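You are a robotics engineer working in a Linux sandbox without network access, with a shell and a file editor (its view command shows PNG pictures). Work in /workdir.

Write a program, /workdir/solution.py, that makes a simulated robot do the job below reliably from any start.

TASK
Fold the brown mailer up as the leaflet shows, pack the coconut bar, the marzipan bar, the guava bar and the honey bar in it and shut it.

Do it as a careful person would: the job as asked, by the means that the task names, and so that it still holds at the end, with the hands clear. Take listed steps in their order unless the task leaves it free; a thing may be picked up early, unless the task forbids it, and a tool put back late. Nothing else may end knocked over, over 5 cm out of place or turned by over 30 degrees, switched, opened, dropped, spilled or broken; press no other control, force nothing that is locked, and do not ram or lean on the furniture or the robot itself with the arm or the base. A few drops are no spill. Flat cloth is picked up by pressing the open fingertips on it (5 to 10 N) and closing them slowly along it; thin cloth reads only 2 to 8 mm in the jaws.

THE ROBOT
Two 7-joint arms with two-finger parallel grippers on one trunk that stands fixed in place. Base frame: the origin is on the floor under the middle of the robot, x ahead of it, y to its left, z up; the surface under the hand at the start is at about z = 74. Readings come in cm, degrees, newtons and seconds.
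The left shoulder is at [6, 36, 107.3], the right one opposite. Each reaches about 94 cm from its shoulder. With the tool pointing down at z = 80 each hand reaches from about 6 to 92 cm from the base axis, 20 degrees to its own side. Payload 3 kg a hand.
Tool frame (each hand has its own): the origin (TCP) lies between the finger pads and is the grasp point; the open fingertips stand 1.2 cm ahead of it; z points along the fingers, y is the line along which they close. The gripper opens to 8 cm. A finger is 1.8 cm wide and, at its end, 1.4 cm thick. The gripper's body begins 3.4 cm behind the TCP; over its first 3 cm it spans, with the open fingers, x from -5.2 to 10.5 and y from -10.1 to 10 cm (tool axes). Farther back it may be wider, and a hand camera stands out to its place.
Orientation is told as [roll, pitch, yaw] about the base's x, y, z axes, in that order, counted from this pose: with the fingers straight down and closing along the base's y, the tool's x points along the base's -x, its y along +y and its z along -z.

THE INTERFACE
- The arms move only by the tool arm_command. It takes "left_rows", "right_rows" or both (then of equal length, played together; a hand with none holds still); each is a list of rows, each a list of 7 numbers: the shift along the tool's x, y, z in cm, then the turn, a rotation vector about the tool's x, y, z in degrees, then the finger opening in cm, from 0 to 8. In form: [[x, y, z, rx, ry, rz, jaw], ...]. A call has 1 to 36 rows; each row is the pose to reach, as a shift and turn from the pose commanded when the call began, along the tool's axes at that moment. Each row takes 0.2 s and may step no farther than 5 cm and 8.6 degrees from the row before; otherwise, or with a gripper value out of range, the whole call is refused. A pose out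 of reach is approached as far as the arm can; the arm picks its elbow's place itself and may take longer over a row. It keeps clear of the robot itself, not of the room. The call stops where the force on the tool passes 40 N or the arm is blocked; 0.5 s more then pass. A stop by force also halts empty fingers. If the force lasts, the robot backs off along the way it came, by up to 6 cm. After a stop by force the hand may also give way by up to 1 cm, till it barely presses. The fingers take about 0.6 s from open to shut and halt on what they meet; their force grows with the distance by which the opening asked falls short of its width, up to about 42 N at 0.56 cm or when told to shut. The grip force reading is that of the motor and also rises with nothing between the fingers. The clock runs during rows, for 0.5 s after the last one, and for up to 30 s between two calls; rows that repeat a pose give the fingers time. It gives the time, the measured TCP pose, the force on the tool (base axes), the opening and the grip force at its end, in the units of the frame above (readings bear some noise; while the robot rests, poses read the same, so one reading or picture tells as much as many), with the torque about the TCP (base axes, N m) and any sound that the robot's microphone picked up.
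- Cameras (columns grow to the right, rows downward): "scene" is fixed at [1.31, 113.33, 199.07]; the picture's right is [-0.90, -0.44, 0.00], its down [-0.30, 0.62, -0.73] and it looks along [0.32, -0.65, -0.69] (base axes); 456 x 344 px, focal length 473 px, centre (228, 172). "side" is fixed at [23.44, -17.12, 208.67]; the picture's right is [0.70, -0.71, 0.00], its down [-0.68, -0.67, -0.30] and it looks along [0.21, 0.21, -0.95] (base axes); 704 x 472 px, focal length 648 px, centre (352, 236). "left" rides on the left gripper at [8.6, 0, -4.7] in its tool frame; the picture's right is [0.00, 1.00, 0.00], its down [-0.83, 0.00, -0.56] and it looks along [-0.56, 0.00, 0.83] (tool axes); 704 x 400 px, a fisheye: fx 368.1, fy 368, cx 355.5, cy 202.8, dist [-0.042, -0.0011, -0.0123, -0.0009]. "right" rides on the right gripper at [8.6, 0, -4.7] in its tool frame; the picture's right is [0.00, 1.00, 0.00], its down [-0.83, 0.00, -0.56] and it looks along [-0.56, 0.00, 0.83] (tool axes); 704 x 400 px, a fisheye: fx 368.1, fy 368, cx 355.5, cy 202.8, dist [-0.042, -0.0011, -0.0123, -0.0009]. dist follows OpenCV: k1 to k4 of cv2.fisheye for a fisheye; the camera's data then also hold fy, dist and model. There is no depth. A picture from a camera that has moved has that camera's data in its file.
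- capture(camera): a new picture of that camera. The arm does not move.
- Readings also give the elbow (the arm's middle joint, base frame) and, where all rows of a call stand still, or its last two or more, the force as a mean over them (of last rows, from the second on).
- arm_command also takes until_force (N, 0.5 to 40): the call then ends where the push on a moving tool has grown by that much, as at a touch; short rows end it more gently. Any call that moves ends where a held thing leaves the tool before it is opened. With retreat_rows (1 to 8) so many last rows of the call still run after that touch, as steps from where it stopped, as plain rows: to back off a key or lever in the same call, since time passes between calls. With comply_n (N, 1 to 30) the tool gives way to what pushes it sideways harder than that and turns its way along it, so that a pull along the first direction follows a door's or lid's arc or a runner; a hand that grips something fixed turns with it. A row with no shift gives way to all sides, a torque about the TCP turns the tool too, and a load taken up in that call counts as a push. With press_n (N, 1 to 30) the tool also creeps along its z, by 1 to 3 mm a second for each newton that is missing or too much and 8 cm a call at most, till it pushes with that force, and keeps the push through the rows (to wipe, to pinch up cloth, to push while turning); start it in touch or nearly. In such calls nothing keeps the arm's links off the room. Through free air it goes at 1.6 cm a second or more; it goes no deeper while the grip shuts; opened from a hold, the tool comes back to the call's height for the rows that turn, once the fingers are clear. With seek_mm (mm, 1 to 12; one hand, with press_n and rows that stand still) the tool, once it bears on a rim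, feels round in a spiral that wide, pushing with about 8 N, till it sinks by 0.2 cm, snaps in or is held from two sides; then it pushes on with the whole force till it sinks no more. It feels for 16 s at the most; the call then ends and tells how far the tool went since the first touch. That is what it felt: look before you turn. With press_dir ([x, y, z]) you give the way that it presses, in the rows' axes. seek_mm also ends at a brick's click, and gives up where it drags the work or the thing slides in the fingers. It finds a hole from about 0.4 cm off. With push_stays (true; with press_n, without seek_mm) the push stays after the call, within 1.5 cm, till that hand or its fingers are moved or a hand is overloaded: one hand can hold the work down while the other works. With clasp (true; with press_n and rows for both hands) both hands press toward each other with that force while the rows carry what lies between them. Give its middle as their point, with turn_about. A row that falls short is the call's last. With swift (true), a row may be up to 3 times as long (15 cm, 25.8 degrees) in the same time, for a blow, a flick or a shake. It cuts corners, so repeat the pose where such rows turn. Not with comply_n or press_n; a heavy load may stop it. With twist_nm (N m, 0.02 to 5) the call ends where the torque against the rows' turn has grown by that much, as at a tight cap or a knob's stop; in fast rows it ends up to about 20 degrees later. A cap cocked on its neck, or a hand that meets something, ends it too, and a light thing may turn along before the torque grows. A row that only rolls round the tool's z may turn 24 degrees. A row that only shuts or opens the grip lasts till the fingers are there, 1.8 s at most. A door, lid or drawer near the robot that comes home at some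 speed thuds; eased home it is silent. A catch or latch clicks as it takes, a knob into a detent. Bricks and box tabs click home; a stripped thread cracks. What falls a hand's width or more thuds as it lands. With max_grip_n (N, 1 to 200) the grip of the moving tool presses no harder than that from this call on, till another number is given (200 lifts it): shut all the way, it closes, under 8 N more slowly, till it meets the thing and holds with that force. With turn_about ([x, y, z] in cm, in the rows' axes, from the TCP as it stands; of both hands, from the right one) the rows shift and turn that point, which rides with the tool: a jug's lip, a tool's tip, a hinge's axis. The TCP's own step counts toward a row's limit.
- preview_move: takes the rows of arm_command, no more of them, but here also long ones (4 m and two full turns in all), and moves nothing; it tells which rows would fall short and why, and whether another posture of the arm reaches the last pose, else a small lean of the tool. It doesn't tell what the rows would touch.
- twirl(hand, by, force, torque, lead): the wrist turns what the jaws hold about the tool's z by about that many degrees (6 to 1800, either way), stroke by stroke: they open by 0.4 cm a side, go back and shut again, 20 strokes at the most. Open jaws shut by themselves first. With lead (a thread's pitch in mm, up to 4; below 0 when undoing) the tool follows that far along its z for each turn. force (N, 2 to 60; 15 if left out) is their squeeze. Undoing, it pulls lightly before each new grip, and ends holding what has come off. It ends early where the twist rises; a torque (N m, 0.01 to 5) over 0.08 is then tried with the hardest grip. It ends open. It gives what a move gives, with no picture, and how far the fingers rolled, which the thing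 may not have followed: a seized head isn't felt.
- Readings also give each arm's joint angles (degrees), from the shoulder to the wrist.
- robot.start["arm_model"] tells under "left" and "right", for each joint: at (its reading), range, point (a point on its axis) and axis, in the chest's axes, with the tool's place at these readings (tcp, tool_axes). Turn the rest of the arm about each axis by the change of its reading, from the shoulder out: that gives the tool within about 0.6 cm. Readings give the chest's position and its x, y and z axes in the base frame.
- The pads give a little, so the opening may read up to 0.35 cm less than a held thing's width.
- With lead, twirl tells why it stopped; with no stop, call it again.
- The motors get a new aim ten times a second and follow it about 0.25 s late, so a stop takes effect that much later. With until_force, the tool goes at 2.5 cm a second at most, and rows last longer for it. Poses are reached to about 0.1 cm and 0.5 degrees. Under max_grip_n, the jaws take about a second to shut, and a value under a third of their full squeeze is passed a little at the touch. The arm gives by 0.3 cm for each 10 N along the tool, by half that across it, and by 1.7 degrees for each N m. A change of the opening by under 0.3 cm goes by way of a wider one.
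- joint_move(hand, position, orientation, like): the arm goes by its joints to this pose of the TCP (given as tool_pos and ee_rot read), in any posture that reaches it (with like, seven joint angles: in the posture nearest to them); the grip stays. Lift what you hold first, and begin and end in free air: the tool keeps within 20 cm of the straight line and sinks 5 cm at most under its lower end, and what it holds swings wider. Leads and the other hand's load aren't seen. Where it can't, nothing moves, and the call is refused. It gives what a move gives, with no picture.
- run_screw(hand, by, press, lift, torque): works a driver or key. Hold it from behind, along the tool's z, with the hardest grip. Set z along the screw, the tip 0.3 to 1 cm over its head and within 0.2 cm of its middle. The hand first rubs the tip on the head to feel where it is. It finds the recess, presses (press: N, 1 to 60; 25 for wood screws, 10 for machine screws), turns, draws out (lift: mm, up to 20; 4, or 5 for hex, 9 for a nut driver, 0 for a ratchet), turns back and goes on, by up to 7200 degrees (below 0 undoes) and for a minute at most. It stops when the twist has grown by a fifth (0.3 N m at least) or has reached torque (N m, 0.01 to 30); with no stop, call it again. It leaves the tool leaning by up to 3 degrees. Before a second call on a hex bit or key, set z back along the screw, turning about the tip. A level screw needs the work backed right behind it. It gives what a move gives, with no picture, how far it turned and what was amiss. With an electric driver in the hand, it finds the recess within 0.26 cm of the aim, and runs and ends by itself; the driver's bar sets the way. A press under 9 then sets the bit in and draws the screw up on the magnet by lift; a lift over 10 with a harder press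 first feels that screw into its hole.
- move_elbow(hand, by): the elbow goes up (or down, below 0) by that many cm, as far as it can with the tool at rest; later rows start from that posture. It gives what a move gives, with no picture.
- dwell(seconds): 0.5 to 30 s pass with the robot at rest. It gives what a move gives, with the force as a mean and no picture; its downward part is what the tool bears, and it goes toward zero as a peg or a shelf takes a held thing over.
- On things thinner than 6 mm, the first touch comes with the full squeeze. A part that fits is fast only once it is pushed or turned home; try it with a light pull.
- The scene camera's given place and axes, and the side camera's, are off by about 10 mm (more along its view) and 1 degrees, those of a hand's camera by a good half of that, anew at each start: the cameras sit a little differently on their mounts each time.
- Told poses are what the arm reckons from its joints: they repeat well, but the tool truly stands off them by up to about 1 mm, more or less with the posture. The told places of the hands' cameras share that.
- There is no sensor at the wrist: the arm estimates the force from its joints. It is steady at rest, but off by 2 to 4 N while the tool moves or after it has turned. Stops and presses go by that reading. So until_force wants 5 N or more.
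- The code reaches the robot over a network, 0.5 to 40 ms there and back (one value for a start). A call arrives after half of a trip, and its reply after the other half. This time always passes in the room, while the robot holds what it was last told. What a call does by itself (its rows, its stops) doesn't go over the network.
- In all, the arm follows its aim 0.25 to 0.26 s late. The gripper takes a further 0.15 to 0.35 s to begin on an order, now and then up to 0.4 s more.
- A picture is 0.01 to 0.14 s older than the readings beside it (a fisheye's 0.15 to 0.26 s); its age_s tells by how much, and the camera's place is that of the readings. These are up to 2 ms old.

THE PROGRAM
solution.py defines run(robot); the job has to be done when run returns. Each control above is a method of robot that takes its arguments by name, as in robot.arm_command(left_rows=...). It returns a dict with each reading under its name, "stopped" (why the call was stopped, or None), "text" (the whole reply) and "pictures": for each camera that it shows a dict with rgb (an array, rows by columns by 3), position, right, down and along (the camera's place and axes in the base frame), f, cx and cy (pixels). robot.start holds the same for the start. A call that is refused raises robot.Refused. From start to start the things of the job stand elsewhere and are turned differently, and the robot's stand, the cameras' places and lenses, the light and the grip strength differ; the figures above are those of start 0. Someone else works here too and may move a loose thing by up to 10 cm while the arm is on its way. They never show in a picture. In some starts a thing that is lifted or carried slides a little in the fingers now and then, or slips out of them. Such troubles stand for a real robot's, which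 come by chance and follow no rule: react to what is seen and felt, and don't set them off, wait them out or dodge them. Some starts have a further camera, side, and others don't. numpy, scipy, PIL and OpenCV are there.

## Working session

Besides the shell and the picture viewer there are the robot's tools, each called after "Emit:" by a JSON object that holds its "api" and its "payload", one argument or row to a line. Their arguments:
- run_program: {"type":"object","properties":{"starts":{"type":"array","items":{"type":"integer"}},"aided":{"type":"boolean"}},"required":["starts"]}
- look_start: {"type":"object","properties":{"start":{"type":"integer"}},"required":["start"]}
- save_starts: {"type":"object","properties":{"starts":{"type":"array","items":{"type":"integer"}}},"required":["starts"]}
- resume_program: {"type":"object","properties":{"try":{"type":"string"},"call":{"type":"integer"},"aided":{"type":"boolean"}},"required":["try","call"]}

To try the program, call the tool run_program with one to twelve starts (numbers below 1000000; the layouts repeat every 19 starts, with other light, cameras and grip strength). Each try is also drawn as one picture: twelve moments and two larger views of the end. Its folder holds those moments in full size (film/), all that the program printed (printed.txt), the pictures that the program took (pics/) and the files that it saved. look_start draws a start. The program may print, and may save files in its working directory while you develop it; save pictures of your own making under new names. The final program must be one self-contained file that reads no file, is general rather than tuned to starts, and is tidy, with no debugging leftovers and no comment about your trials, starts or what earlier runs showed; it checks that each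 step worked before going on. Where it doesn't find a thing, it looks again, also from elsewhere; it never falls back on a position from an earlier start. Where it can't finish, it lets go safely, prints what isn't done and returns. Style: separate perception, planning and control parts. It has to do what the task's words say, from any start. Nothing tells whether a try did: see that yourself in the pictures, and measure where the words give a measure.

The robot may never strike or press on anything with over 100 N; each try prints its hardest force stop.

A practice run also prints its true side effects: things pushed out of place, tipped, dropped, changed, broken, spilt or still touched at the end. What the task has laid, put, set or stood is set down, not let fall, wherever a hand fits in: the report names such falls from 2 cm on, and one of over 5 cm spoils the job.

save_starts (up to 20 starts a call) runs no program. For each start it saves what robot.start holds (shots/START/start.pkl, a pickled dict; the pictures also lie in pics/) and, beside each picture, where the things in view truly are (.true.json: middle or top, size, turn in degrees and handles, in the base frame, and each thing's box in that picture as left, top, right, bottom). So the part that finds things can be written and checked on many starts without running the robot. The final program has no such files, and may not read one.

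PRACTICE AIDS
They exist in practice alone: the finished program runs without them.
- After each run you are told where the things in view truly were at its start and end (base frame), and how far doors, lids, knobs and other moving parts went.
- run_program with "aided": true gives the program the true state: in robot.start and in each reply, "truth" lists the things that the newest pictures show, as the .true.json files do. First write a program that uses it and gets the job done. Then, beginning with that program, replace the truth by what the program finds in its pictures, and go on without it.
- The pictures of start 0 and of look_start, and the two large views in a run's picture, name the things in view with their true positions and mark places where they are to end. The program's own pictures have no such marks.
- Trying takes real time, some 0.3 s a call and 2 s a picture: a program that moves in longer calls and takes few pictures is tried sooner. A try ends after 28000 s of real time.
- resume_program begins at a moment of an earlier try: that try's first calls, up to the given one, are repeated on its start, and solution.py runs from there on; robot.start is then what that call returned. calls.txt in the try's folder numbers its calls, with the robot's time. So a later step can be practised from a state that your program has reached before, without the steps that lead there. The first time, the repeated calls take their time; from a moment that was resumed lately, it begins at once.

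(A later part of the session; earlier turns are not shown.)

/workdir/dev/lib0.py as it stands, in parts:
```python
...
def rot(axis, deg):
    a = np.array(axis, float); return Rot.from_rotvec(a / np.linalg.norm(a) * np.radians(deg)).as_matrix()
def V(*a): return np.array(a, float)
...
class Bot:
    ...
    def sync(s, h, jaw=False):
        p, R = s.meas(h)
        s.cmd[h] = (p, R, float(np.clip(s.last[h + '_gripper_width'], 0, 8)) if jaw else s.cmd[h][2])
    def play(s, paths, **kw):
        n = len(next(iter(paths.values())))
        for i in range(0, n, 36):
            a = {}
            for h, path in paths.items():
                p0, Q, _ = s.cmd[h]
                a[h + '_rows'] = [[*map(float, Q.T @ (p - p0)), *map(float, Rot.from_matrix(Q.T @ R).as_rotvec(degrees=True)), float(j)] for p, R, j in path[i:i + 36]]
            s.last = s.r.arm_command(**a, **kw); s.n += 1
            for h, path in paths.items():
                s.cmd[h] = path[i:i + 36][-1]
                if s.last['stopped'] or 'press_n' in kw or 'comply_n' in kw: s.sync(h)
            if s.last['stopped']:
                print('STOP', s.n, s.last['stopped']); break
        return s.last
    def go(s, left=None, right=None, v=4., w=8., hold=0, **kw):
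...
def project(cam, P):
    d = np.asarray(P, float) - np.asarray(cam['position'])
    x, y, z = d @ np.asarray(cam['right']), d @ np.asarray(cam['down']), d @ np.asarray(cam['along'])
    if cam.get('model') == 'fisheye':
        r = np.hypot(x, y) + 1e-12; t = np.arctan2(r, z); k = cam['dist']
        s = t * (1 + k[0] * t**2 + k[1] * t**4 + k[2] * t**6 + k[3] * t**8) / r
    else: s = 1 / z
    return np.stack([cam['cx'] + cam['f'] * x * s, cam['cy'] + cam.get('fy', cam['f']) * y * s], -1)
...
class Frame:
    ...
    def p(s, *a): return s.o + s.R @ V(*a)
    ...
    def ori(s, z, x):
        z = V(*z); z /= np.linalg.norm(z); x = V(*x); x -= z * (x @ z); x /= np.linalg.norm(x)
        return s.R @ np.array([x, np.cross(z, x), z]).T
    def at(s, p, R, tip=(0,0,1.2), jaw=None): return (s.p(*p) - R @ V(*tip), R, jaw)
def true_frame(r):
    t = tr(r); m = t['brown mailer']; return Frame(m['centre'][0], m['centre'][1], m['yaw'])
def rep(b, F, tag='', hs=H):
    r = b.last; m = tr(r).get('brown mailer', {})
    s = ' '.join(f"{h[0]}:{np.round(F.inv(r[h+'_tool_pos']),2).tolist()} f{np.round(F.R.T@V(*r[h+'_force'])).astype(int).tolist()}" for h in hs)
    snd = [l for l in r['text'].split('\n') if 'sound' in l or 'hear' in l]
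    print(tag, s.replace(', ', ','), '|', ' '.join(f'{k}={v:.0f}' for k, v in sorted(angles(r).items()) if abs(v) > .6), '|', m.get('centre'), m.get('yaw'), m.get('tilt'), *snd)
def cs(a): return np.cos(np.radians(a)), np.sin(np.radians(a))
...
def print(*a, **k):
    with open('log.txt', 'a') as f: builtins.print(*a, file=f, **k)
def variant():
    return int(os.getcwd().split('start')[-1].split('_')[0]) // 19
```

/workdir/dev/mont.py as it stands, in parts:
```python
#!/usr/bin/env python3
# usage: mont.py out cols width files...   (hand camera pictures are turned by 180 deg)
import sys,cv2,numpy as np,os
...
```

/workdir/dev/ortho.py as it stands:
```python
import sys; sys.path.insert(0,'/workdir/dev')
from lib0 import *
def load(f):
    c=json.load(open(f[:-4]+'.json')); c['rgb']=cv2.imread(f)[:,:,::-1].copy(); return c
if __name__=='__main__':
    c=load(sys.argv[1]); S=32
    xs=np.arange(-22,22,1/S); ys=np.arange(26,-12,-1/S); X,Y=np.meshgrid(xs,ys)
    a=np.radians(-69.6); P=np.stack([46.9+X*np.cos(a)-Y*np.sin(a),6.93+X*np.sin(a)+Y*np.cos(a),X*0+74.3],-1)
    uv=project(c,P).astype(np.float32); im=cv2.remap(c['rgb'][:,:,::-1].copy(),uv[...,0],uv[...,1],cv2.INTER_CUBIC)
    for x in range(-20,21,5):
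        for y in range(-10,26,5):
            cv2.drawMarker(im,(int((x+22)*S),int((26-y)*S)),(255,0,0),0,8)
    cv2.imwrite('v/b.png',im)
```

Emit:
{"api": "run_program", "payload": {
  "starts": [0,19,38],
  "aided": true
}}

```text
start 0: the program ran to its end; ended at 40 s after 19 calls; force stops 1, the hardest at 40 N; side effects: parcel is still touched; picture: runs/007_start0/film.png
truly, at the start (base frame, cm): brown mailer middle [46.9, 6.9, 74.1], turned -70.0 degrees; coconut bar middle [59.1, 29.3, 74.8], turned 174.0 degrees; brown mailer inside top [47.3, 7.1, 74.3], turned -70.0 degrees; marzipan bar middle [47.0, 33.0, 74.8], turned 114.0 degrees; guava bar middle [51.0, -27.0, 74.8], turned 122.0 degrees; honey bar middle [74.7, -16.6, 74.8], turned -131.0 degrees; brown mailer left back ear middle [49.8, 20.5, 74.1], turned to 0.0 degrees (shut 90.0, open 0.0); brown mailer left lid wing middle [57.5, 22.0, 74.1], turned to 0.0 degrees (shut 90.0, open 0.0); brown mailer left inner wall middle [40.7, 23.6, 74.1], turned to 0.0 degrees (shut 90.0, open 0.0); brown mailer left wall top middle [41.6, 21.1, 74.1], turned to 0.0 degrees (shut 90.0, open 0.0); brown mailer left outer wall middle [42.6, 18.5, 74.1], turned to -0.0 degrees (shut 90.0, open 0.0); brown mailer right inner wall middle [53.1, -9.7, 74.1], turned to 0.0 degrees (shut 90.0, open 0.0); brown mailer right wall top middle [52.2, -7.2, 74.1], turned to 0.0 degrees (shut 90.0, open 0.0); brown mailer left front ear middle [35.8, 15.3, 74.1], turned to -0.0 degrees (shut 90.0, open 0.0); brown mailer back wall middle [54.0, 9.6, 74.1], turned to -0.0 degrees (shut 90.0, open 0.0); brown mailer lid middle [61.0, 12.2, 74.1], turned to -0.0 degrees (shut 90.0, open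 0.0)
truly, at the end (base frame, cm): brown mailer middle [47.5, 7.0, 74.1], turned -69.0 degrees; coconut bar middle [59.1, 29.3, 74.8], turned 174.0 degrees; brown mailer inside top [47.9, 7.1, 74.3], turned -69.0 degrees; marzipan bar middle [47.0, 33.0, 74.8], turned 114.0 degrees; guava bar middle [51.0, -27.0, 74.8], turned 122.0 degrees; honey bar middle [74.7, -16.6, 74.8], turned -131.0 degrees; brown mailer back wall middle [54.7, 9.6, 74.2], turned to 0.0 degrees (shut 90.0, open 0.0); brown mailer front wall middle [40.5, 4.3, 74.2], turned to 1.7 degrees (shut 90.0, open 0.0); brown mailer right front ear middle [44.7, -6.6, 74.2], turned to 0.0 degrees (shut 90.0, open 0.0); brown mailer right outer wall middle [51.9, -4.6, 74.2], turned to 0.1 degrees (shut 90.0, open 0.0); brown mailer right back ear middle [58.6, -1.4, 74.2], turned to 0.0 degrees (shut 90.0, open 0.0); brown mailer lid middle [61.6, 12.2, 74.2], turned to -0.0 degrees (shut 90.0, open 0.0); brown mailer left outer wall middle [43.2, 18.5, 74.2], turned to 0.0 degrees (shut 90.0, open 0.0); brown mailer right wall top middle [52.8, -7.2, 74.2], turned to -0.0 degrees (shut 90.0, open 0.0); brown mailer left back ear middle [50.4, 20.5, 74.2], turned to 0.0 degrees (shut 90.0, open 0.0); brown mailer right inner wall middle [53.8, -9.7, 74.2], turned to -0.0 degrees (shut 90.0, open 0.0)
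truly, parts that move: brown mailer left back ear turns from 90 (shut) to 0 (open) degrees: 0 at the start, 0 to 0 on the way, 0 at the end; brown mailer left lid wing turns from 90 (shut) to 0 (open) degrees: 0 at the start, 0 to 0 on the way, 0 at the end; brown mailer left inner wall turns from 90 (shut) to 0 (open) degrees: 0 at the start, 0 to 0 on the way, 0 at the end; brown mailer left wall top turns from 90 (shut) to 0 (open) degrees: 0 at the start, 0 to 0 on the way, 0 at the end; brown mailer left outer wall turns from 90 (shut) to 0 (open) degrees: -0 at the start, -0 to -0 on the way, 0 at the end; brown mailer right inner wall turns from 90 (shut) to 0 (open) degrees: 0 at the start, 0 to 0 on the way, -0 at the end; brown mailer right wall top turns from 90 (shut) to 0 (open) degrees: 0 at the start, 0 to 0 on the way, -0 at the end; brown mailer left front ear turns from 90 (shut) to 0 (open) degrees: -0 at the start, -0 to -0 on the way, 0 at the end

start 19: the program ran to its end; ended at 31 s after 20 calls; force stops 0; side effects: parcel is still touched; picture: runs/007_start19/film.png
truly, at the start (base frame, cm): brown mailer middle [46.9, 6.9, 74.1], turned -70.0 degrees; coconut bar middle [59.1, 29.3, 74.8], turned 174.0 degrees; brown mailer inside top [47.3, 7.1, 74.3], turned -70.0 degrees; marzipan bar middle [47.0, 33.0, 74.8], turned 114.0 degrees; guava bar middle [51.0, -27.0, 74.8], turned 122.0 degrees; honey bar middle [74.7, -16.6, 74.8], turned -131.0 degrees; brown mailer left lid wing middle [57.5, 22.0, 74.1], turned to 0.0 degrees (shut 90.0, open 0.0); brown mailer left back ear middle [49.8, 20.5, 74.1], turned to 0.0 degrees (shut 90.0, open 0.0); brown mailer left inner wall middle [40.7, 23.6, 74.1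], turned to 0.0 degrees (shut 90.0, open 0.0); brown mailer left wall top middle [41.6, 21.1, 74.1], turned to 0.0 degrees (shut 90.0, open 0.0); brown mailer left outer wall middle [42.6, 18.5, 74.1], turned to -0.0 degrees (shut 90.0, open 0.0); brown mailer lid middle [61.0, 12.2, 74.1], turned to -0.0 degrees (shut 90.0, open 0.0); brown mailer tuck flap middle [67.6, 14.6, 74.1], turned to -0.0 degrees (shut 90.0, open 0.0); brown mailer right inner wall middle [53.1, -9.7, 74.1], turned to 0.0 degrees (shut 90.0, open 0.0); brown mailer back wall middle [54.0, 9.6, 74.1], turned to -0.0 degrees (shut 90.0, open 0.0); brown mailer right wall top middle [52.2, -7.2, 74.1], turned to 0.0 degrees (shut 90.0, open 0.0)
truly, at the end (base frame, cm): brown mailer middle [47.0, 7.2, 74.1], turned -69.0 degrees; coconut bar middle [59.1, 29.3, 74.8], turned 174.0 degrees; brown mailer inside top [47.3, 7.3, 74.3], turned -69.0 degrees; marzipan bar middle [47.0, 33.0, 74.8], turned 114.0 degrees; guava bar middle [51.0, -27.0, 74.8], turned 122.0 degrees; honey bar middle [74.7, -16.6, 74.8], turned -131.0 degrees; brown mailer right inner wall middle [53.0, -8.8, 75.9], turned to 47.1 degrees (shut 90.0, open 0.0); brown mailer back wall middle [54.1, 9.8, 74.2], turned to 0.1 degrees (shut 90.0, open 0.0); brown mailer right wall top middle [52.3, -7.0, 74.2], turned to -1.4 degrees (shut 90.0, open 0.0); brown mailer right outer wall middle [51.3, -4.4, 74.2], turned to 0.3 degrees (shut 90.0, open 0.0); brown mailer front wall middle [39.9, 4.5, 74.2], turned to 0.1 degrees (shut 90.0, open 0.0); brown mailer right back ear middle [58.1, -1.2, 74.2], turned to 0.1 degrees (shut 90.0, open 0.0); brown mailer lid middle [61.0, 12.5, 74.2], turned to -0.0 degrees (shut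 90.0, open 0.0); brown mailer right front ear middle [44.1, -6.4, 74.2], turned to 0.0 degrees (shut 90.0, open 0.0); brown mailer right lid wing middle [64.8, 2.7, 74.2], turned to -0.0 degrees (shut 90.0, open 0.0); brown mailer left outer wall middle [42.6, 18.7, 74.2], turned to 0.1 degrees (shut 90.0, open 0.0)
truly, parts that move: brown mailer left lid wing turns from 90 (shut) to 0 (open) degrees: 0 at the start, 0 to 0 on the way, 0 at the end; brown mailer left back ear turns from 90 (shut) to 0 (open) degrees: 0 at the start, 0 to 0 on the way, 0 at the end; brown mailer left inner wall turns from 90 (shut) to 0 (open) degrees: 0 at the start, 0 to 0 on the way, 0 at the end; brown mailer left wall top turns from 90 (shut) to 0 (open) degrees: 0 at the start, 0 to 0 on the way, 0 at the end; brown mailer left outer wall turns from 90 (shut) to 0 (open) degrees: -0 at the start, -0 to 0.1 on the way, 0.1 at the end; brown mailer lid turns from 90 (shut) to 0 (open) degrees: -0 at the start, -0 to -0 on the way, -0 at the end; brown mailer tuck flap turns from 90 (shut) to 0 (open) degrees: -0 at the start, -0 to -0 on the way, -0 at the end; brown mailer right inner wall turns from 90 (shut) to 0 (open) degrees: 0 at the start, 0 to 132.4 on the way, 47.1 at the end

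start 38: the program ran to its end; ended at 22 s after 16 calls; force stops 5, the hardest at 65 N; side effects: parcel front is still touched; picture: runs/007_start38/film.png
truly, at the start (base frame, cm): brown mailer middle [46.9, 7.0, 74.1], turned -70.0 degrees; coconut bar middle [59.1, 29.3, 74.8], turned 174.0 degrees; brown mailer inside top [47.3, 7.1, 74.3], turned -70.0 degrees; marzipan bar middle [47.0, 33.0, 74.8], turned 114.0 degrees; guava bar middle [51.0, -26.9, 74.8], turned 122.0 degrees; honey bar middle [74.7, -16.6, 74.8], turned -131.0 degrees; brown mailer left lid wing middle [57.5, 22.0, 74.1], turned to 0.0 degrees (shut 90.0, open 0.0); brown mailer right inner wall middle [53.1, -9.7, 74.1], turned to 0.0 degrees (shut 90.0, open 0.0); brown mailer left back ear middle [49.8, 20.5, 74.1], turned to 0.0 degrees (shut 90.0, open 0.0); brown mailer right wall top middle [52.2, -7.2, 74.1], turned to 0.0 degrees (shut 90.0, open 0.0); brown mailer left inner wall middle [40.7, 23.6, 74.1], turned to 0.0 degrees (shut 90.0, open 0.0); brown mailer right outer wall middle [51.2, -4.6, 74.1], turned to -0.0 degrees (shut 90.0, open 0.0); brown mailer right back ear middle [58.0, -1.4, 74.1], turned to 0.0 degrees (shut 90.0, open 0.0); brown mailer left wall top middle [41.6, 21.1, 74.1], turned to 0.0 degrees (shut 90.0, open 0.0); brown mailer left outer wall middle [42.6, 18.5, 74.1], turned to -0.0 degrees (shut 90.0, open 0.0); brown mailer right lid wing middle [64.8, 2.5, 74.1], turned to 0.0 degrees (shut 90.0, open 0.0)
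truly, at the end (base frame, cm): brown mailer middle [46.9, 7.8, 74.2], turned -70.0 degrees; coconut bar middle [59.1, 29.3, 74.8], turned 174.0 degrees; brown mailer inside top [47.3, 7.9, 74.3], turned -70.0 degrees; marzipan bar middle [47.0, 33.0, 74.8], turned 114.0 degrees; guava bar middle [51.0, -26.9, 74.8], turned 122.0 degrees; honey bar middle [74.7, -16.6, 74.8], turned -131.0 degrees; brown mailer front wall middle [39.8, 5.3, 74.2], turned to 0.0 degrees (shut 90.0, open 0.0); brown mailer right front ear middle [43.8, -5.7, 74.2], turned to 1.2 degrees (shut 90.0, open 0.0); brown mailer right wall top middle [52.0, -6.4, 74.2], turned to -0.0 degrees (shut 90.0, open 0.0); brown mailer right inner wall middle [52.9, -9.0, 74.2], turned to -0.0 degrees (shut 90.0, open 0.0); brown mailer right outer wall middle [51.0, -3.8, 74.2], turned to 0.1 degrees (shut 90.0, open 0.0); brown mailer left front ear middle [36.0, 16.3, 74.2], turned to 0.0 degrees (shut 90.0, open 0.0); brown mailer back wall middle [54.1, 10.4, 74.2], turned to -0.0 degrees (shut 90.0, open 0.0); brown mailer right back ear middle [57.9, -0.7, 74.2], turned to 0.0 degrees (shut 90.0, open 0.0); brown mailer left outer wall middle [42.8, 19.4, 74.2], turned to 0.0 degrees (shut 90.0, open 0.0); brown mailer left wall top middle [41.9, 22.0, 74.2], turned to -0.0 degrees (shut 90.0, open 0.0)
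truly, parts that move: brown mailer left lid wing turns from 90 (shut) to 0 (open) degrees: 0 at the start, 0 to 0 on the way, 0 at the end; brown mailer right inner wall turns from 90 (shut) to 0 (open) degrees: 0 at the start, 0 to 0 on the way, -0 at the end; brown mailer left back ear turns from 90 (shut) to 0 (open) degrees: 0 at the start, 0 to 0 on the way, 0 at the end; brown mailer right wall top turns from 90 (shut) to 0 (open) degrees: 0 at the start, 0 to 0 on the way, -0 at the end; brown mailer left inner wall turns from 90 (shut) to 0 (open) degrees: 0 at the start, 0 to 0 on the way, 0 at the end; brown mailer right outer wall turns from 90 (shut) to 0 (open) degrees: -0 at the start, -0 to 0.1 on the way, 0.1 at the end; brown mailer right back ear turns from 90 (shut) to 0 (open) degrees: 0 at the start, 0 to 0 on the way, 0 at the end; brown mailer left wall top turns from 90 (shut) to 0 (open) degrees: 0 at the start, 0 to 0 on the way, -0 at the end
```

```bash
cd /workdir; tail -n 50 runs/007*/log.txt
```

```text
==> runs/007_start0/log.txt <==
0 l:[1.11,2.36,1.75] f[-5,1,28] r:[2.82,-10.54,1.25] f[3,-20,9] |  | [47.2, 7.0, 74.1] -70.0 0
30 l:[1.16,2.65,1.76] f[-2,6,27] r:[2.87,-10.03,2.88] f[4,-16,0] | F=18 | [47.5, 7.0, 74.1] -69.0 0
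back l:[1.16,2.65,1.76] f[-2,5,28] r:[2.78,-11.53,1.23] f[3,1,4] | F=3 | [47.5, 7.0, 74.1] -69.0 0
45 l:[1.17,2.65,1.76] f[-2,5,27] r:[6.01,-8.99,4.19] f[0,-2,-1] | F=3 | [47.5, 7.0, 74.1] -69.0 0
back l:[1.17,2.64,1.76] f[-2,5,27] r:[5.98,-10.1,2.27] f[0,1,1] | F=3 | [47.5, 7.0, 74.1] -69.0 0
60 l:[1.18,2.64,1.76] f[-2,4,27] r:[5.96,-8.11,4.86] f[0,-2,0] | F=2 | [47.5, 7.0, 74.1] -69.0 0
back l:[1.18,2.64,1.76] f[-1,4,27] r:[5.97,-10.08,2.27] f[1,-1,1] | F=2 | [47.5, 7.0, 74.1] -69.0 0
STOP 11 stopped in row 4 (right hand): the force on the tool passed its limit at 40 N (the readings are from after the stop); the commanded pose is now the measured one
90 l:[1.15,2.61,1.8] f[1,0,4] r:[6.1,-10.57,1.44] f[-1,-3,0] | F=2 | [47.5, 7.0, 74.1] -69.0 0
back l:[1.17,2.64,1.8] f[0,1,1] r:[6.05,-10.42,1.81] f[2,0,2] | F=2 | [47.5, 7.0, 74.1] -69.0 0
120 l:[1.17,2.63,1.8] f[1,0,1] r:[5.98,-4.33,4.38] f[1,0,2] | F=2 | [47.5, 7.0, 74.1] -69.0 0
back l:[1.17,2.63,1.8] f[1,0,2] r:[6.02,-10.07,2.8] f[1,0,1] | F=2 | [47.5, 7.0, 74.1] -69.0 0
150 l:[1.17,2.63,1.8] f[0,-1,1] r:[6.03,-2.75,2.82] f[2,0,0] | F=2 | [47.5, 7.0, 74.1] -69.0 0
back l:[1.17,2.64,1.8] f[1,-1,1] r:[6.03,-8.53,4.37] f[1,0,1] | F=2 | [47.5, 7.0, 74.1] -69.0 0
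dw l:[1.17,2.64,1.8] f[1,-1,1] r:[6.03,-8.52,4.37] f[0,-1,1] | F=2 | [47.5, 7.0, 74.1] -69.0 0

==> runs/007_start19/log.txt <==
0 l:[2.28,2.5,1.68] f[-4,-6,20] r:[20.97,2.79,1.23] f[9,-1,0] |  | [46.9, 6.9, 74.1] -70.0 0
10 l:[2.27,2.51,1.68] f[-4,-5,20] r:[20.7,2.77,2.94] f[11,-1,-4] | ri=10 rt=10 | [46.9, 7.0, 74.1] -70.0 0
15 l:[2.27,2.51,1.68] f[-4,-4,19] r:[20.38,2.78,3.71] f[11,-1,-2] | ri=15 rt=14 | [46.9, 7.0, 74.1] -70.0 0
20 l:[2.26,2.51,1.68] f[-6,-5,18] r:[19.74,2.81,4.55] f[13,-3,4] | ri=31 rt=11 | [46.9, 7.0, 74.1] -70.0 0
20 l:[2.12,2.61,1.68] f[-9,-4,20] r:[19.2,2.96,4.77] f[21,-6,16] | ri=49 | [46.9, 7.2, 74.2] -69.0 0
25 l:[2.11,2.62,1.68] f[-9,-4,22] r:[15.01,2.8,2.53] f[4,1,-1] | ri=130 ro=3 rt=11 | [46.9, 7.2, 74.1] -69.0 0
45 l:[2.12,2.62,1.68] f[-8,-5,22] r:[14.13,2.79,3.72] f[4,1,-4] | ri=125 ro=7 rt=8 | [46.9, 7.2, 74.1] -69.0 0
back l:[2.13,2.62,1.68] f[-8,-4,21] r:[20.92,2.72,2.78] f[1,1,-4] | ri=68 rt=1 | [46.9, 7.2, 74.1] -69.0 0
60 l:[2.15,2.63,1.68] f[-8,-4,20] r:[13.24,2.81,4.38] f[3,1,-5] | ri=126 ro=8 rt=8 | [46.9, 7.2, 74.1] -69.0 0
back l:[2.15,2.63,1.68] f[-7,-3,19] r:[20.96,2.77,2.75] f[1,1,-4] | ri=70 rt=1 | [46.9, 7.2, 74.1] -69.0 0
90 l:[2.17,2.63,1.68] f[-7,-5,20] r:[11.21,2.8,4.95] f[2,1,-3] | ri=132 ro=4 rt=8 | [46.9, 7.2, 74.1] -69.0 0
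back l:[2.18,2.64,1.68] f[-9,-4,20] r:[20.88,2.74,2.85] f[2,-1,-3] | ri=74 rt=1 | [46.9, 7.2, 74.1] -69.0 0
110 l:[2.18,2.65,1.7] f[-7,-3,20] r:[9.69,2.76,4.65] f[2,1,-5] | ri=74 | [47.0, 7.2, 74.1] -69.0 0
back l:[2.2,2.64,1.7] f[-7,-3,20] r:[20.98,2.78,2.76] f[2,1,-4] | ri=47 rt=-1 | [47.0, 7.2, 74.1] -69.0 0

==> runs/007_start38/log.txt <==
0 l:[2.32,-6.99,1.73] f[-6,-6,19] r:[15.12,-7.19,1.23] f[6,-2,0] |  | [46.9, 7.0, 74.1] -70.0 0
30 l:[2.29,-6.99,1.72] f[-7,-6,20] r:[15.04,-7.23,1.57] f[7,-1,-4] | rfe=4 | [46.9, 7.0, 74.1] -70.0 0
STOP 6 stopped in row 4 (right hand): the force on the tool passed its limit at 47 N (the readings are from after the stop); the commanded pose is now the measured one
back l:[2.37,-6.96,1.76] f[-3,-5,2] r:[15.1,-7.19,1.24] f[-3,2,-2] |  | [46.9, 7.0, 74.1] -70.0 0
45 l:[2.28,-6.94,1.76] f[-6,-5,4] r:[14.83,-7.29,1.48] f[-1,1,-4] | rfe=2 | [46.9, 7.2, 74.1] -70.0 0
STOP 8 stopped in row 3 (right hand): the force on the tool passed its limit at 40 N (the readings are from after the stop); the commanded pose is now the measured one
back l:[2.32,-6.97,1.77] f[-3,-5,1] r:[14.98,-7.24,1.22] f[-3,1,0] | rfe=1 | [46.9, 7.2, 74.2] -70.0 0
60 l:[2.31,-6.94,1.77] f[-4,-5,1] r:[14.68,-7.2,1.32] f[-1,0,-4] | rfe=1 | [46.9, 7.4, 74.2] -70.0 0
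STOP 10 stopped in row 5 (right hand): the force on the tool passed its limit at 65 N (the readings are from after the stop); the commanded pose is now the measured one
back l:[2.31,-6.96,1.77] f[-3,-6,1] r:[15.14,-7.14,1.22] f[-4,0,-5] | rfe=1 | [46.9, 7.4, 74.2] -70.0 0
STOP 11 stopped in row 3 (right hand): the force on the tool passed its limit at 40 N (the readings are from after the stop); the commanded pose is now the measured one
90 l:[2.35,-6.96,1.78] f[-3,-5,1] r:[14.84,-7.11,1.35] f[-4,0,-5] |  | [47.0, 7.4, 74.2] -70.0 0
back l:[2.32,-6.98,1.77] f[-3,-6,1] r:[14.65,-7.27,1.75] f[-2,2,-4] | rfe=1 | [46.9, 7.8, 74.2] -71.0 0
STOP 13 stopped in row 2 (right hand): the force on the tool passed its limit at 40 N (the readings are from after the stop); the commanded pose is now the measured one
120 l:[2.31,-6.98,1.78] f[-3,-6,1] r:[14.64,-7.23,1.5] f[-4,1,-3] | rfe=1 | [46.9, 7.8, 74.2] -71.0 0
back l:[2.32,-6.98,1.77] f[-3,-6,1] r:[14.28,-7.21,2.69] f[-1,1,-2] | rfe=1 | [46.9, 7.8, 74.2] -70.0 0
```

```bash
cd /workdir
cat > /tmp/a.py <<'EOF'
import sys; sys.path.insert(0,'/workdir/dev')
from ortho import *
ims=[]
for f in ('011','013'):
    c=load(f'runs/003_start0/pics/{f}_left.png'); S=26
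    X,Z=np.meshgrid(np.arange(-13,13,1/S),np.arange(-20,3,1/S))
    P=np.stack([50.05-X,X*0-6.08,98-Z],-1)
    uv=project(c,P).astype(np.float32); im=cv2.remap(c['rgb'][:,:,::-1].copy(),uv[...,0],uv[...,1],cv2.INTER_CUBIC)
    for x in range(-12,13,2):
        for y in range(-20,3,2):
            cv2.drawMarker(im,(int((x+13)*S),int((y+20)*S)),(255,0,0) if x%10 or y%10 else (0,255,0),0,6)
    ims.append(im)
cv2.imwrite('v/b.png',np.hstack(ims))
ims=[]
for i in range(19):
    s=pickle.load(open(f'shots/{i}/start.pkl','rb')); S=2.4
    Y,X=np.meshgrid(np.arange(70,-80,-1/S),np.arange(120,10,-1/S)); P=np.stack([X,Y,X*0+74],-1)
    c=s['pictures']['side']
    uv=project(c,P).astype(np.float32); im=cv2.remap(c['rgb'][:,:,::-1].copy(),uv[...,0],uv[...,1],cv2.INTER_LINEAR)
    for x in range(20,120,20):
        for y in range(-60,70,20): cv2.drawMarker(im,(int((70-y)*S),int((120-x)*S)),(0,255,0) if (x,y)==(60,0) else (255,0,0),0,6)
    cv2.putText(im,str(i),(5,16),0,.6,(0,255,255),2); ims.append(im)
ims.append(im*0)
cv2.imwrite('v/a.png',np.vstack([np.hstack(ims[i*5:i*5+5]) for i in range(4)]))
EOF
python3 /tmp/a.py
```

```text
(no output)
```

View /workdir/v/b.png

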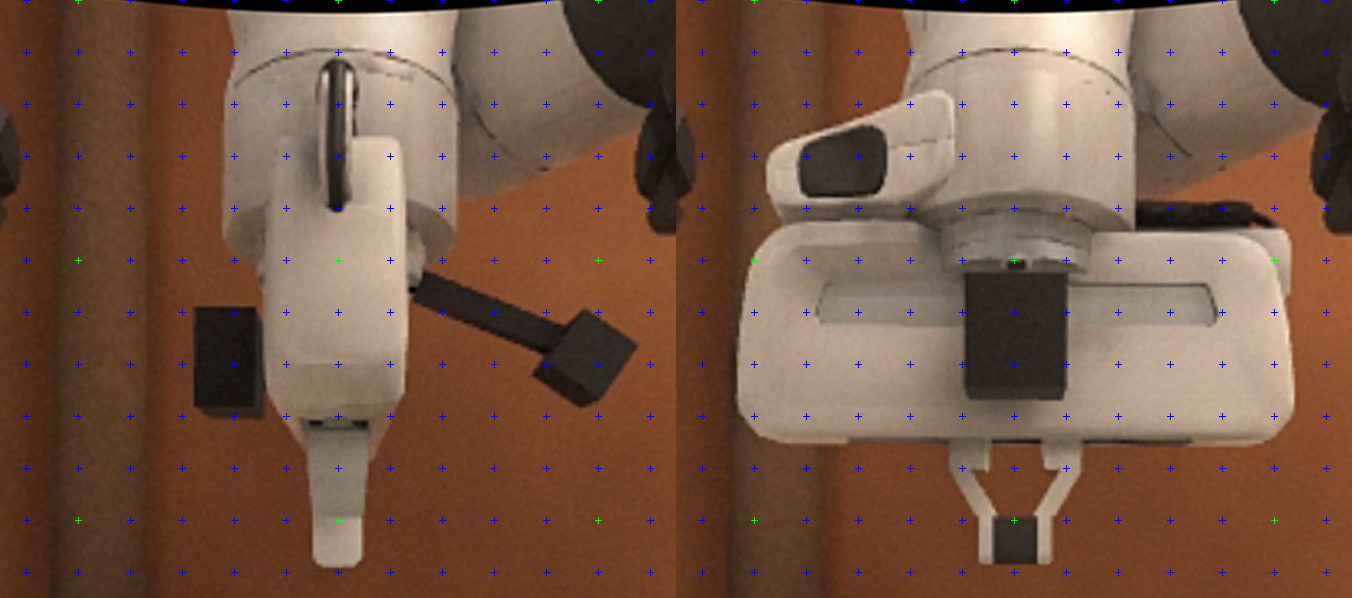

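View /workdir/v/a.png

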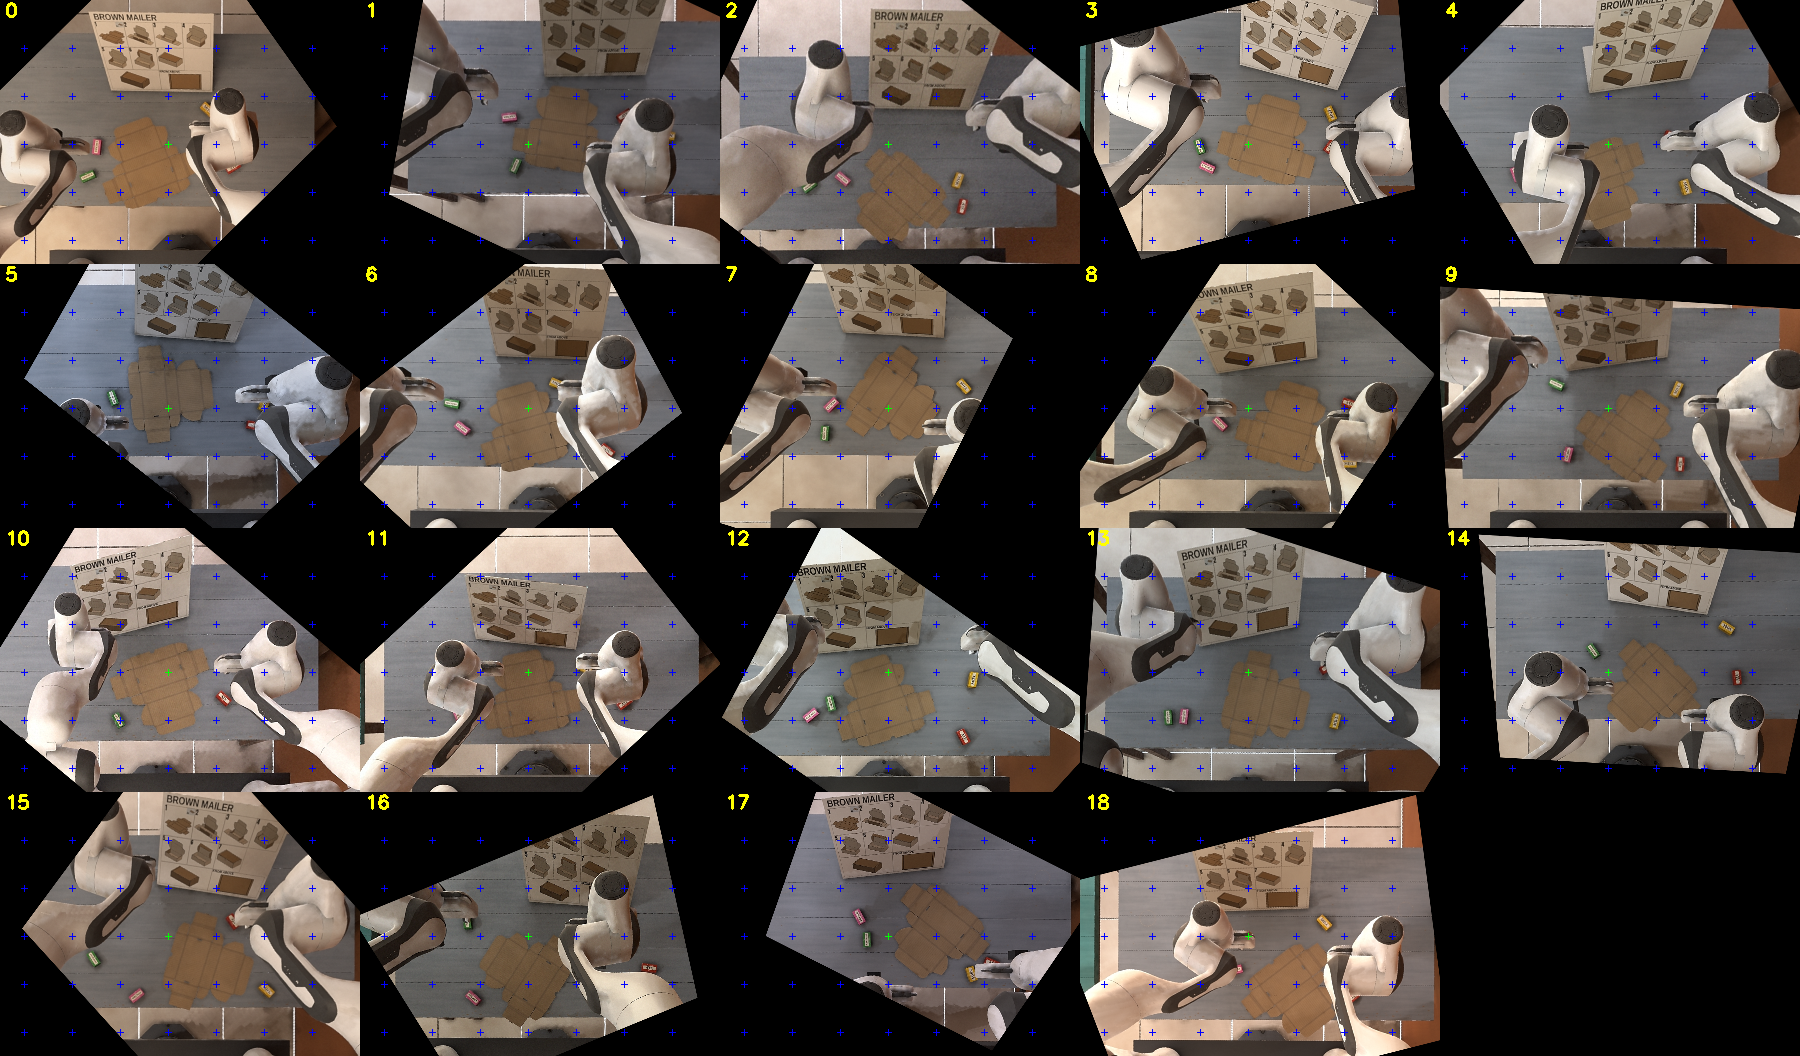

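```bash
cd /workdir && python3 - <<'EOF'
s=open('dev/lib0.py').read()
s=s.replace("""            for h, path in paths.items():
                s.cmd[h] = path[i:i + 36][-1]
                if s.last['stopped'] or 'press_n' in kw or 'comply_n' in kw: s.sync(h)
            if s.last['stopped']:
                print('STOP', s.n, s.last['stopped']); break
""","""            odd = [l for l in s.last['text'].split('\\n') if not l.startswith(('clock', 'left_', 'right_', 'chest', 'left joints', 'right joints'))]
            if odd: print('  !!', s.n, odd)
            for h, path in paths.items():
                s.cmd[h] = path[i:i + 36][-1]
                if 'press_n' in kw or 'comply_n' in kw or any('short' in l and h in l for l in odd): s.sync(h)
            if s.last['stopped']:
                for h in H: s.sync(h)
                if 'until_force' not in kw: raise RuntimeError('stop')
                break
""")
open('dev/lib0.py','w').write(s)
EOF
cat > dev/e7.py <<'EOF'
def run(robot):
    b = Bot(robot); F = Frame(46.9, 6.93, -69.7); k=variant()
    T=(-.9,0,1.2)
    def g(r,h='right'): print('    ',r[h+'_gripper_width'],r[h+'_finger_force'],r[h+'_moment'])
    if k==0:
        R1 = F.ori((0,0,-1),(1,0,0)); RR=rot(F.R[:,0],1.)@R1; TI=(0,-2.9,1.2)
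        b.go(left=[(V(50,30,100),)]*2,right=[F.at((3.2,-4.6,10),RR,TI,5.8),F.at((3.2,-4.6,1),RR,TI,5.8)]); robot.capture(camera='right')
        b.go(right=F.at((3.2,-4.6,-.9),RR,TI,5.8),v=.5); rep(b,F,0,['right'])
        r=b.go(right=(None,None,3.5),hold=1,max_grip_n=14); rep(b,F,0,['right']); g(r)
        p0=b.cmd['right'][0]; pv=F.p(3.2,-3.9,-.9)
        for a in (5,10,15,20,26,32):
            Q=rot(F.R[:,0],-a)
            r=b.go(right=(pv+Q@(p0-pv),Q@RR),w=3); rep(b,F,a,['right']); g(r)
        robot.capture(camera='right')
        r=b.go(right=(b.cmd['right'][0]+V(0,0,1.3),None,8),hold=3); rep(b,F,'open',['right'])
        RL = F.ori((0,-.64,-.77),(0,-1,0)); R2=F.ori((0,.4,-.9),(0,-1,0))
        b.go(right=[F.at((3,-9,8),RR,T),F.at((5,-12,6),R2,T,0)])
        b.go(left=[F.at((0,4,10),RL,T,0),F.at((0,4,1),RL,T,0)])
        b.go(left=F.at((0,4,-.6),RL,T,0),v=.5); F=true_frame(b.last)
        def arc(a,r=4.2): return F.at((5,-5.15-r*cs(a)[0]-.15*cs(a)[1],.15+r*cs(a)[1]-.15*cs(a)[0]),R2,T if a<150 else (.9,0,1.2))
        b.go(right=F.at((5,-11,.75),R2,T))
        b.go(right=F.at((5,-9.5,.75),R2,T),v=.4); rep(b,F,'in')
        lo=15
        for a in (45,90,135,175):
            b.go(right=[arc(x) for x in range(lo,a,10)]+[arc(a)],hold=4); rep(b,F,a)
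            lo=max(10,int(a*.6)-25)
            b.go(right=[arc(x) for x in range(a,lo,-15)]+[arc(lo)],hold=4); rep(b,F,'back')
        b.last=robot.dwell(seconds=8); rep(b,F,'dw')
    elif k==1:
        RL=F.ori((.4,0,-.9),(-1,0,0)); TL=(.9,0,1.2); RR = F.ori((0,0,-1),(1,0,0))
        b.go(left=[F.at((2,2.5,10),RL,TL,0),F.at((2,2.5,1),RL,TL,0)], right=[F.at((25,0,15),RR,T,0)]*2)
        b.go(left=F.at((2,2.5,-.6),RL,TL,0),v=.5)
        r=b.go(right=[F.at((21,2.8,5),RR,T),F.at((21,2.8,.5),RR,T),F.at((20.6,2.8,-.05),RR,T)]); robot.capture(camera='right')
        b.go(right=F.at((19.7,2.8,-.05),RR,T),v=.3); rep(b,F,0)
        def arc(a,r,R=RR): return F.at((9.85+r*cs(a)[0],2.8,r*cs(a)[1]),R,T)
        for a in (10,20,30,40,50,60):
            b.go(right=[arc(a-5,9.7),arc(a,9.7)],v=.5); rep(b,F,a)
        b.go(right=[arc(45,11.5)],v=1); rep(b,F,'rel')
        robot.capture(camera='left')
    elif k==2:
        RH=F.ori((0,.3,-.9),(0,-1,0)); TL=(.9,0,1.2); RR = F.ori((0,0,-1),(0,-1,0))
        b.go(right=[F.at((2,0,10),RH,TL,0),F.at((2,0,1),RH,TL,0)], left=[F.at((-20,20,15),RR,T,0)]*2)
        b.go(right=F.at((2,0,-.6),RH,TL,0),v=.5)
        r=b.go(left=[F.at((-2,25,5),RR,TL),F.at((-2,25,.5),RR,TL),F.at((-2,24.6,-.05),RR,TL)]); robot.capture(camera='right')
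        b.go(left=F.at((-2,23.6,-.05),RR,TL),v=.3); rep(b,F,0)
        def arc(a,r,R=RR): return F.at((-2,5.15+r*cs(a)[0],r*cs(a)[1]),R,TL)
        for a in (10,20,30,40,50):
            b.go(left=[arc(a-5,18.4),arc(a,18.4)],v=.8); rep(b,F,a)
        b.go(left=[arc(45,20.5)],v=1); rep(b,F,'rel')
    else:
        R1 = F.ori((0,0,-1),(1,0,0))
        b.go(left=[(V(50,40,100),)]*2,right=[F.at((0,3,10),R1),F.at((0,3,1),R1)]); robot.capture(camera='right')
        r=b.go(right=F.at((0,3,-.1),R1),v=.5); rep(b,F,0,['right']); g(r)
        for a in (-45,-90,-135):
            r=b.go(right=(None,rot([0,0,1],a)@R1),w=6); rep(b,F,a,['right']); g(r)
        r=b.go(right=(b.cmd['right'][0]+V(5,-5,0),),v=1.5); rep(b,F,'shift',['right']); g(r)
    robot.capture(camera='right')
EOF
cat dev/lib0.py dev/e7.py > solution.py
```

```text
(no output)
```

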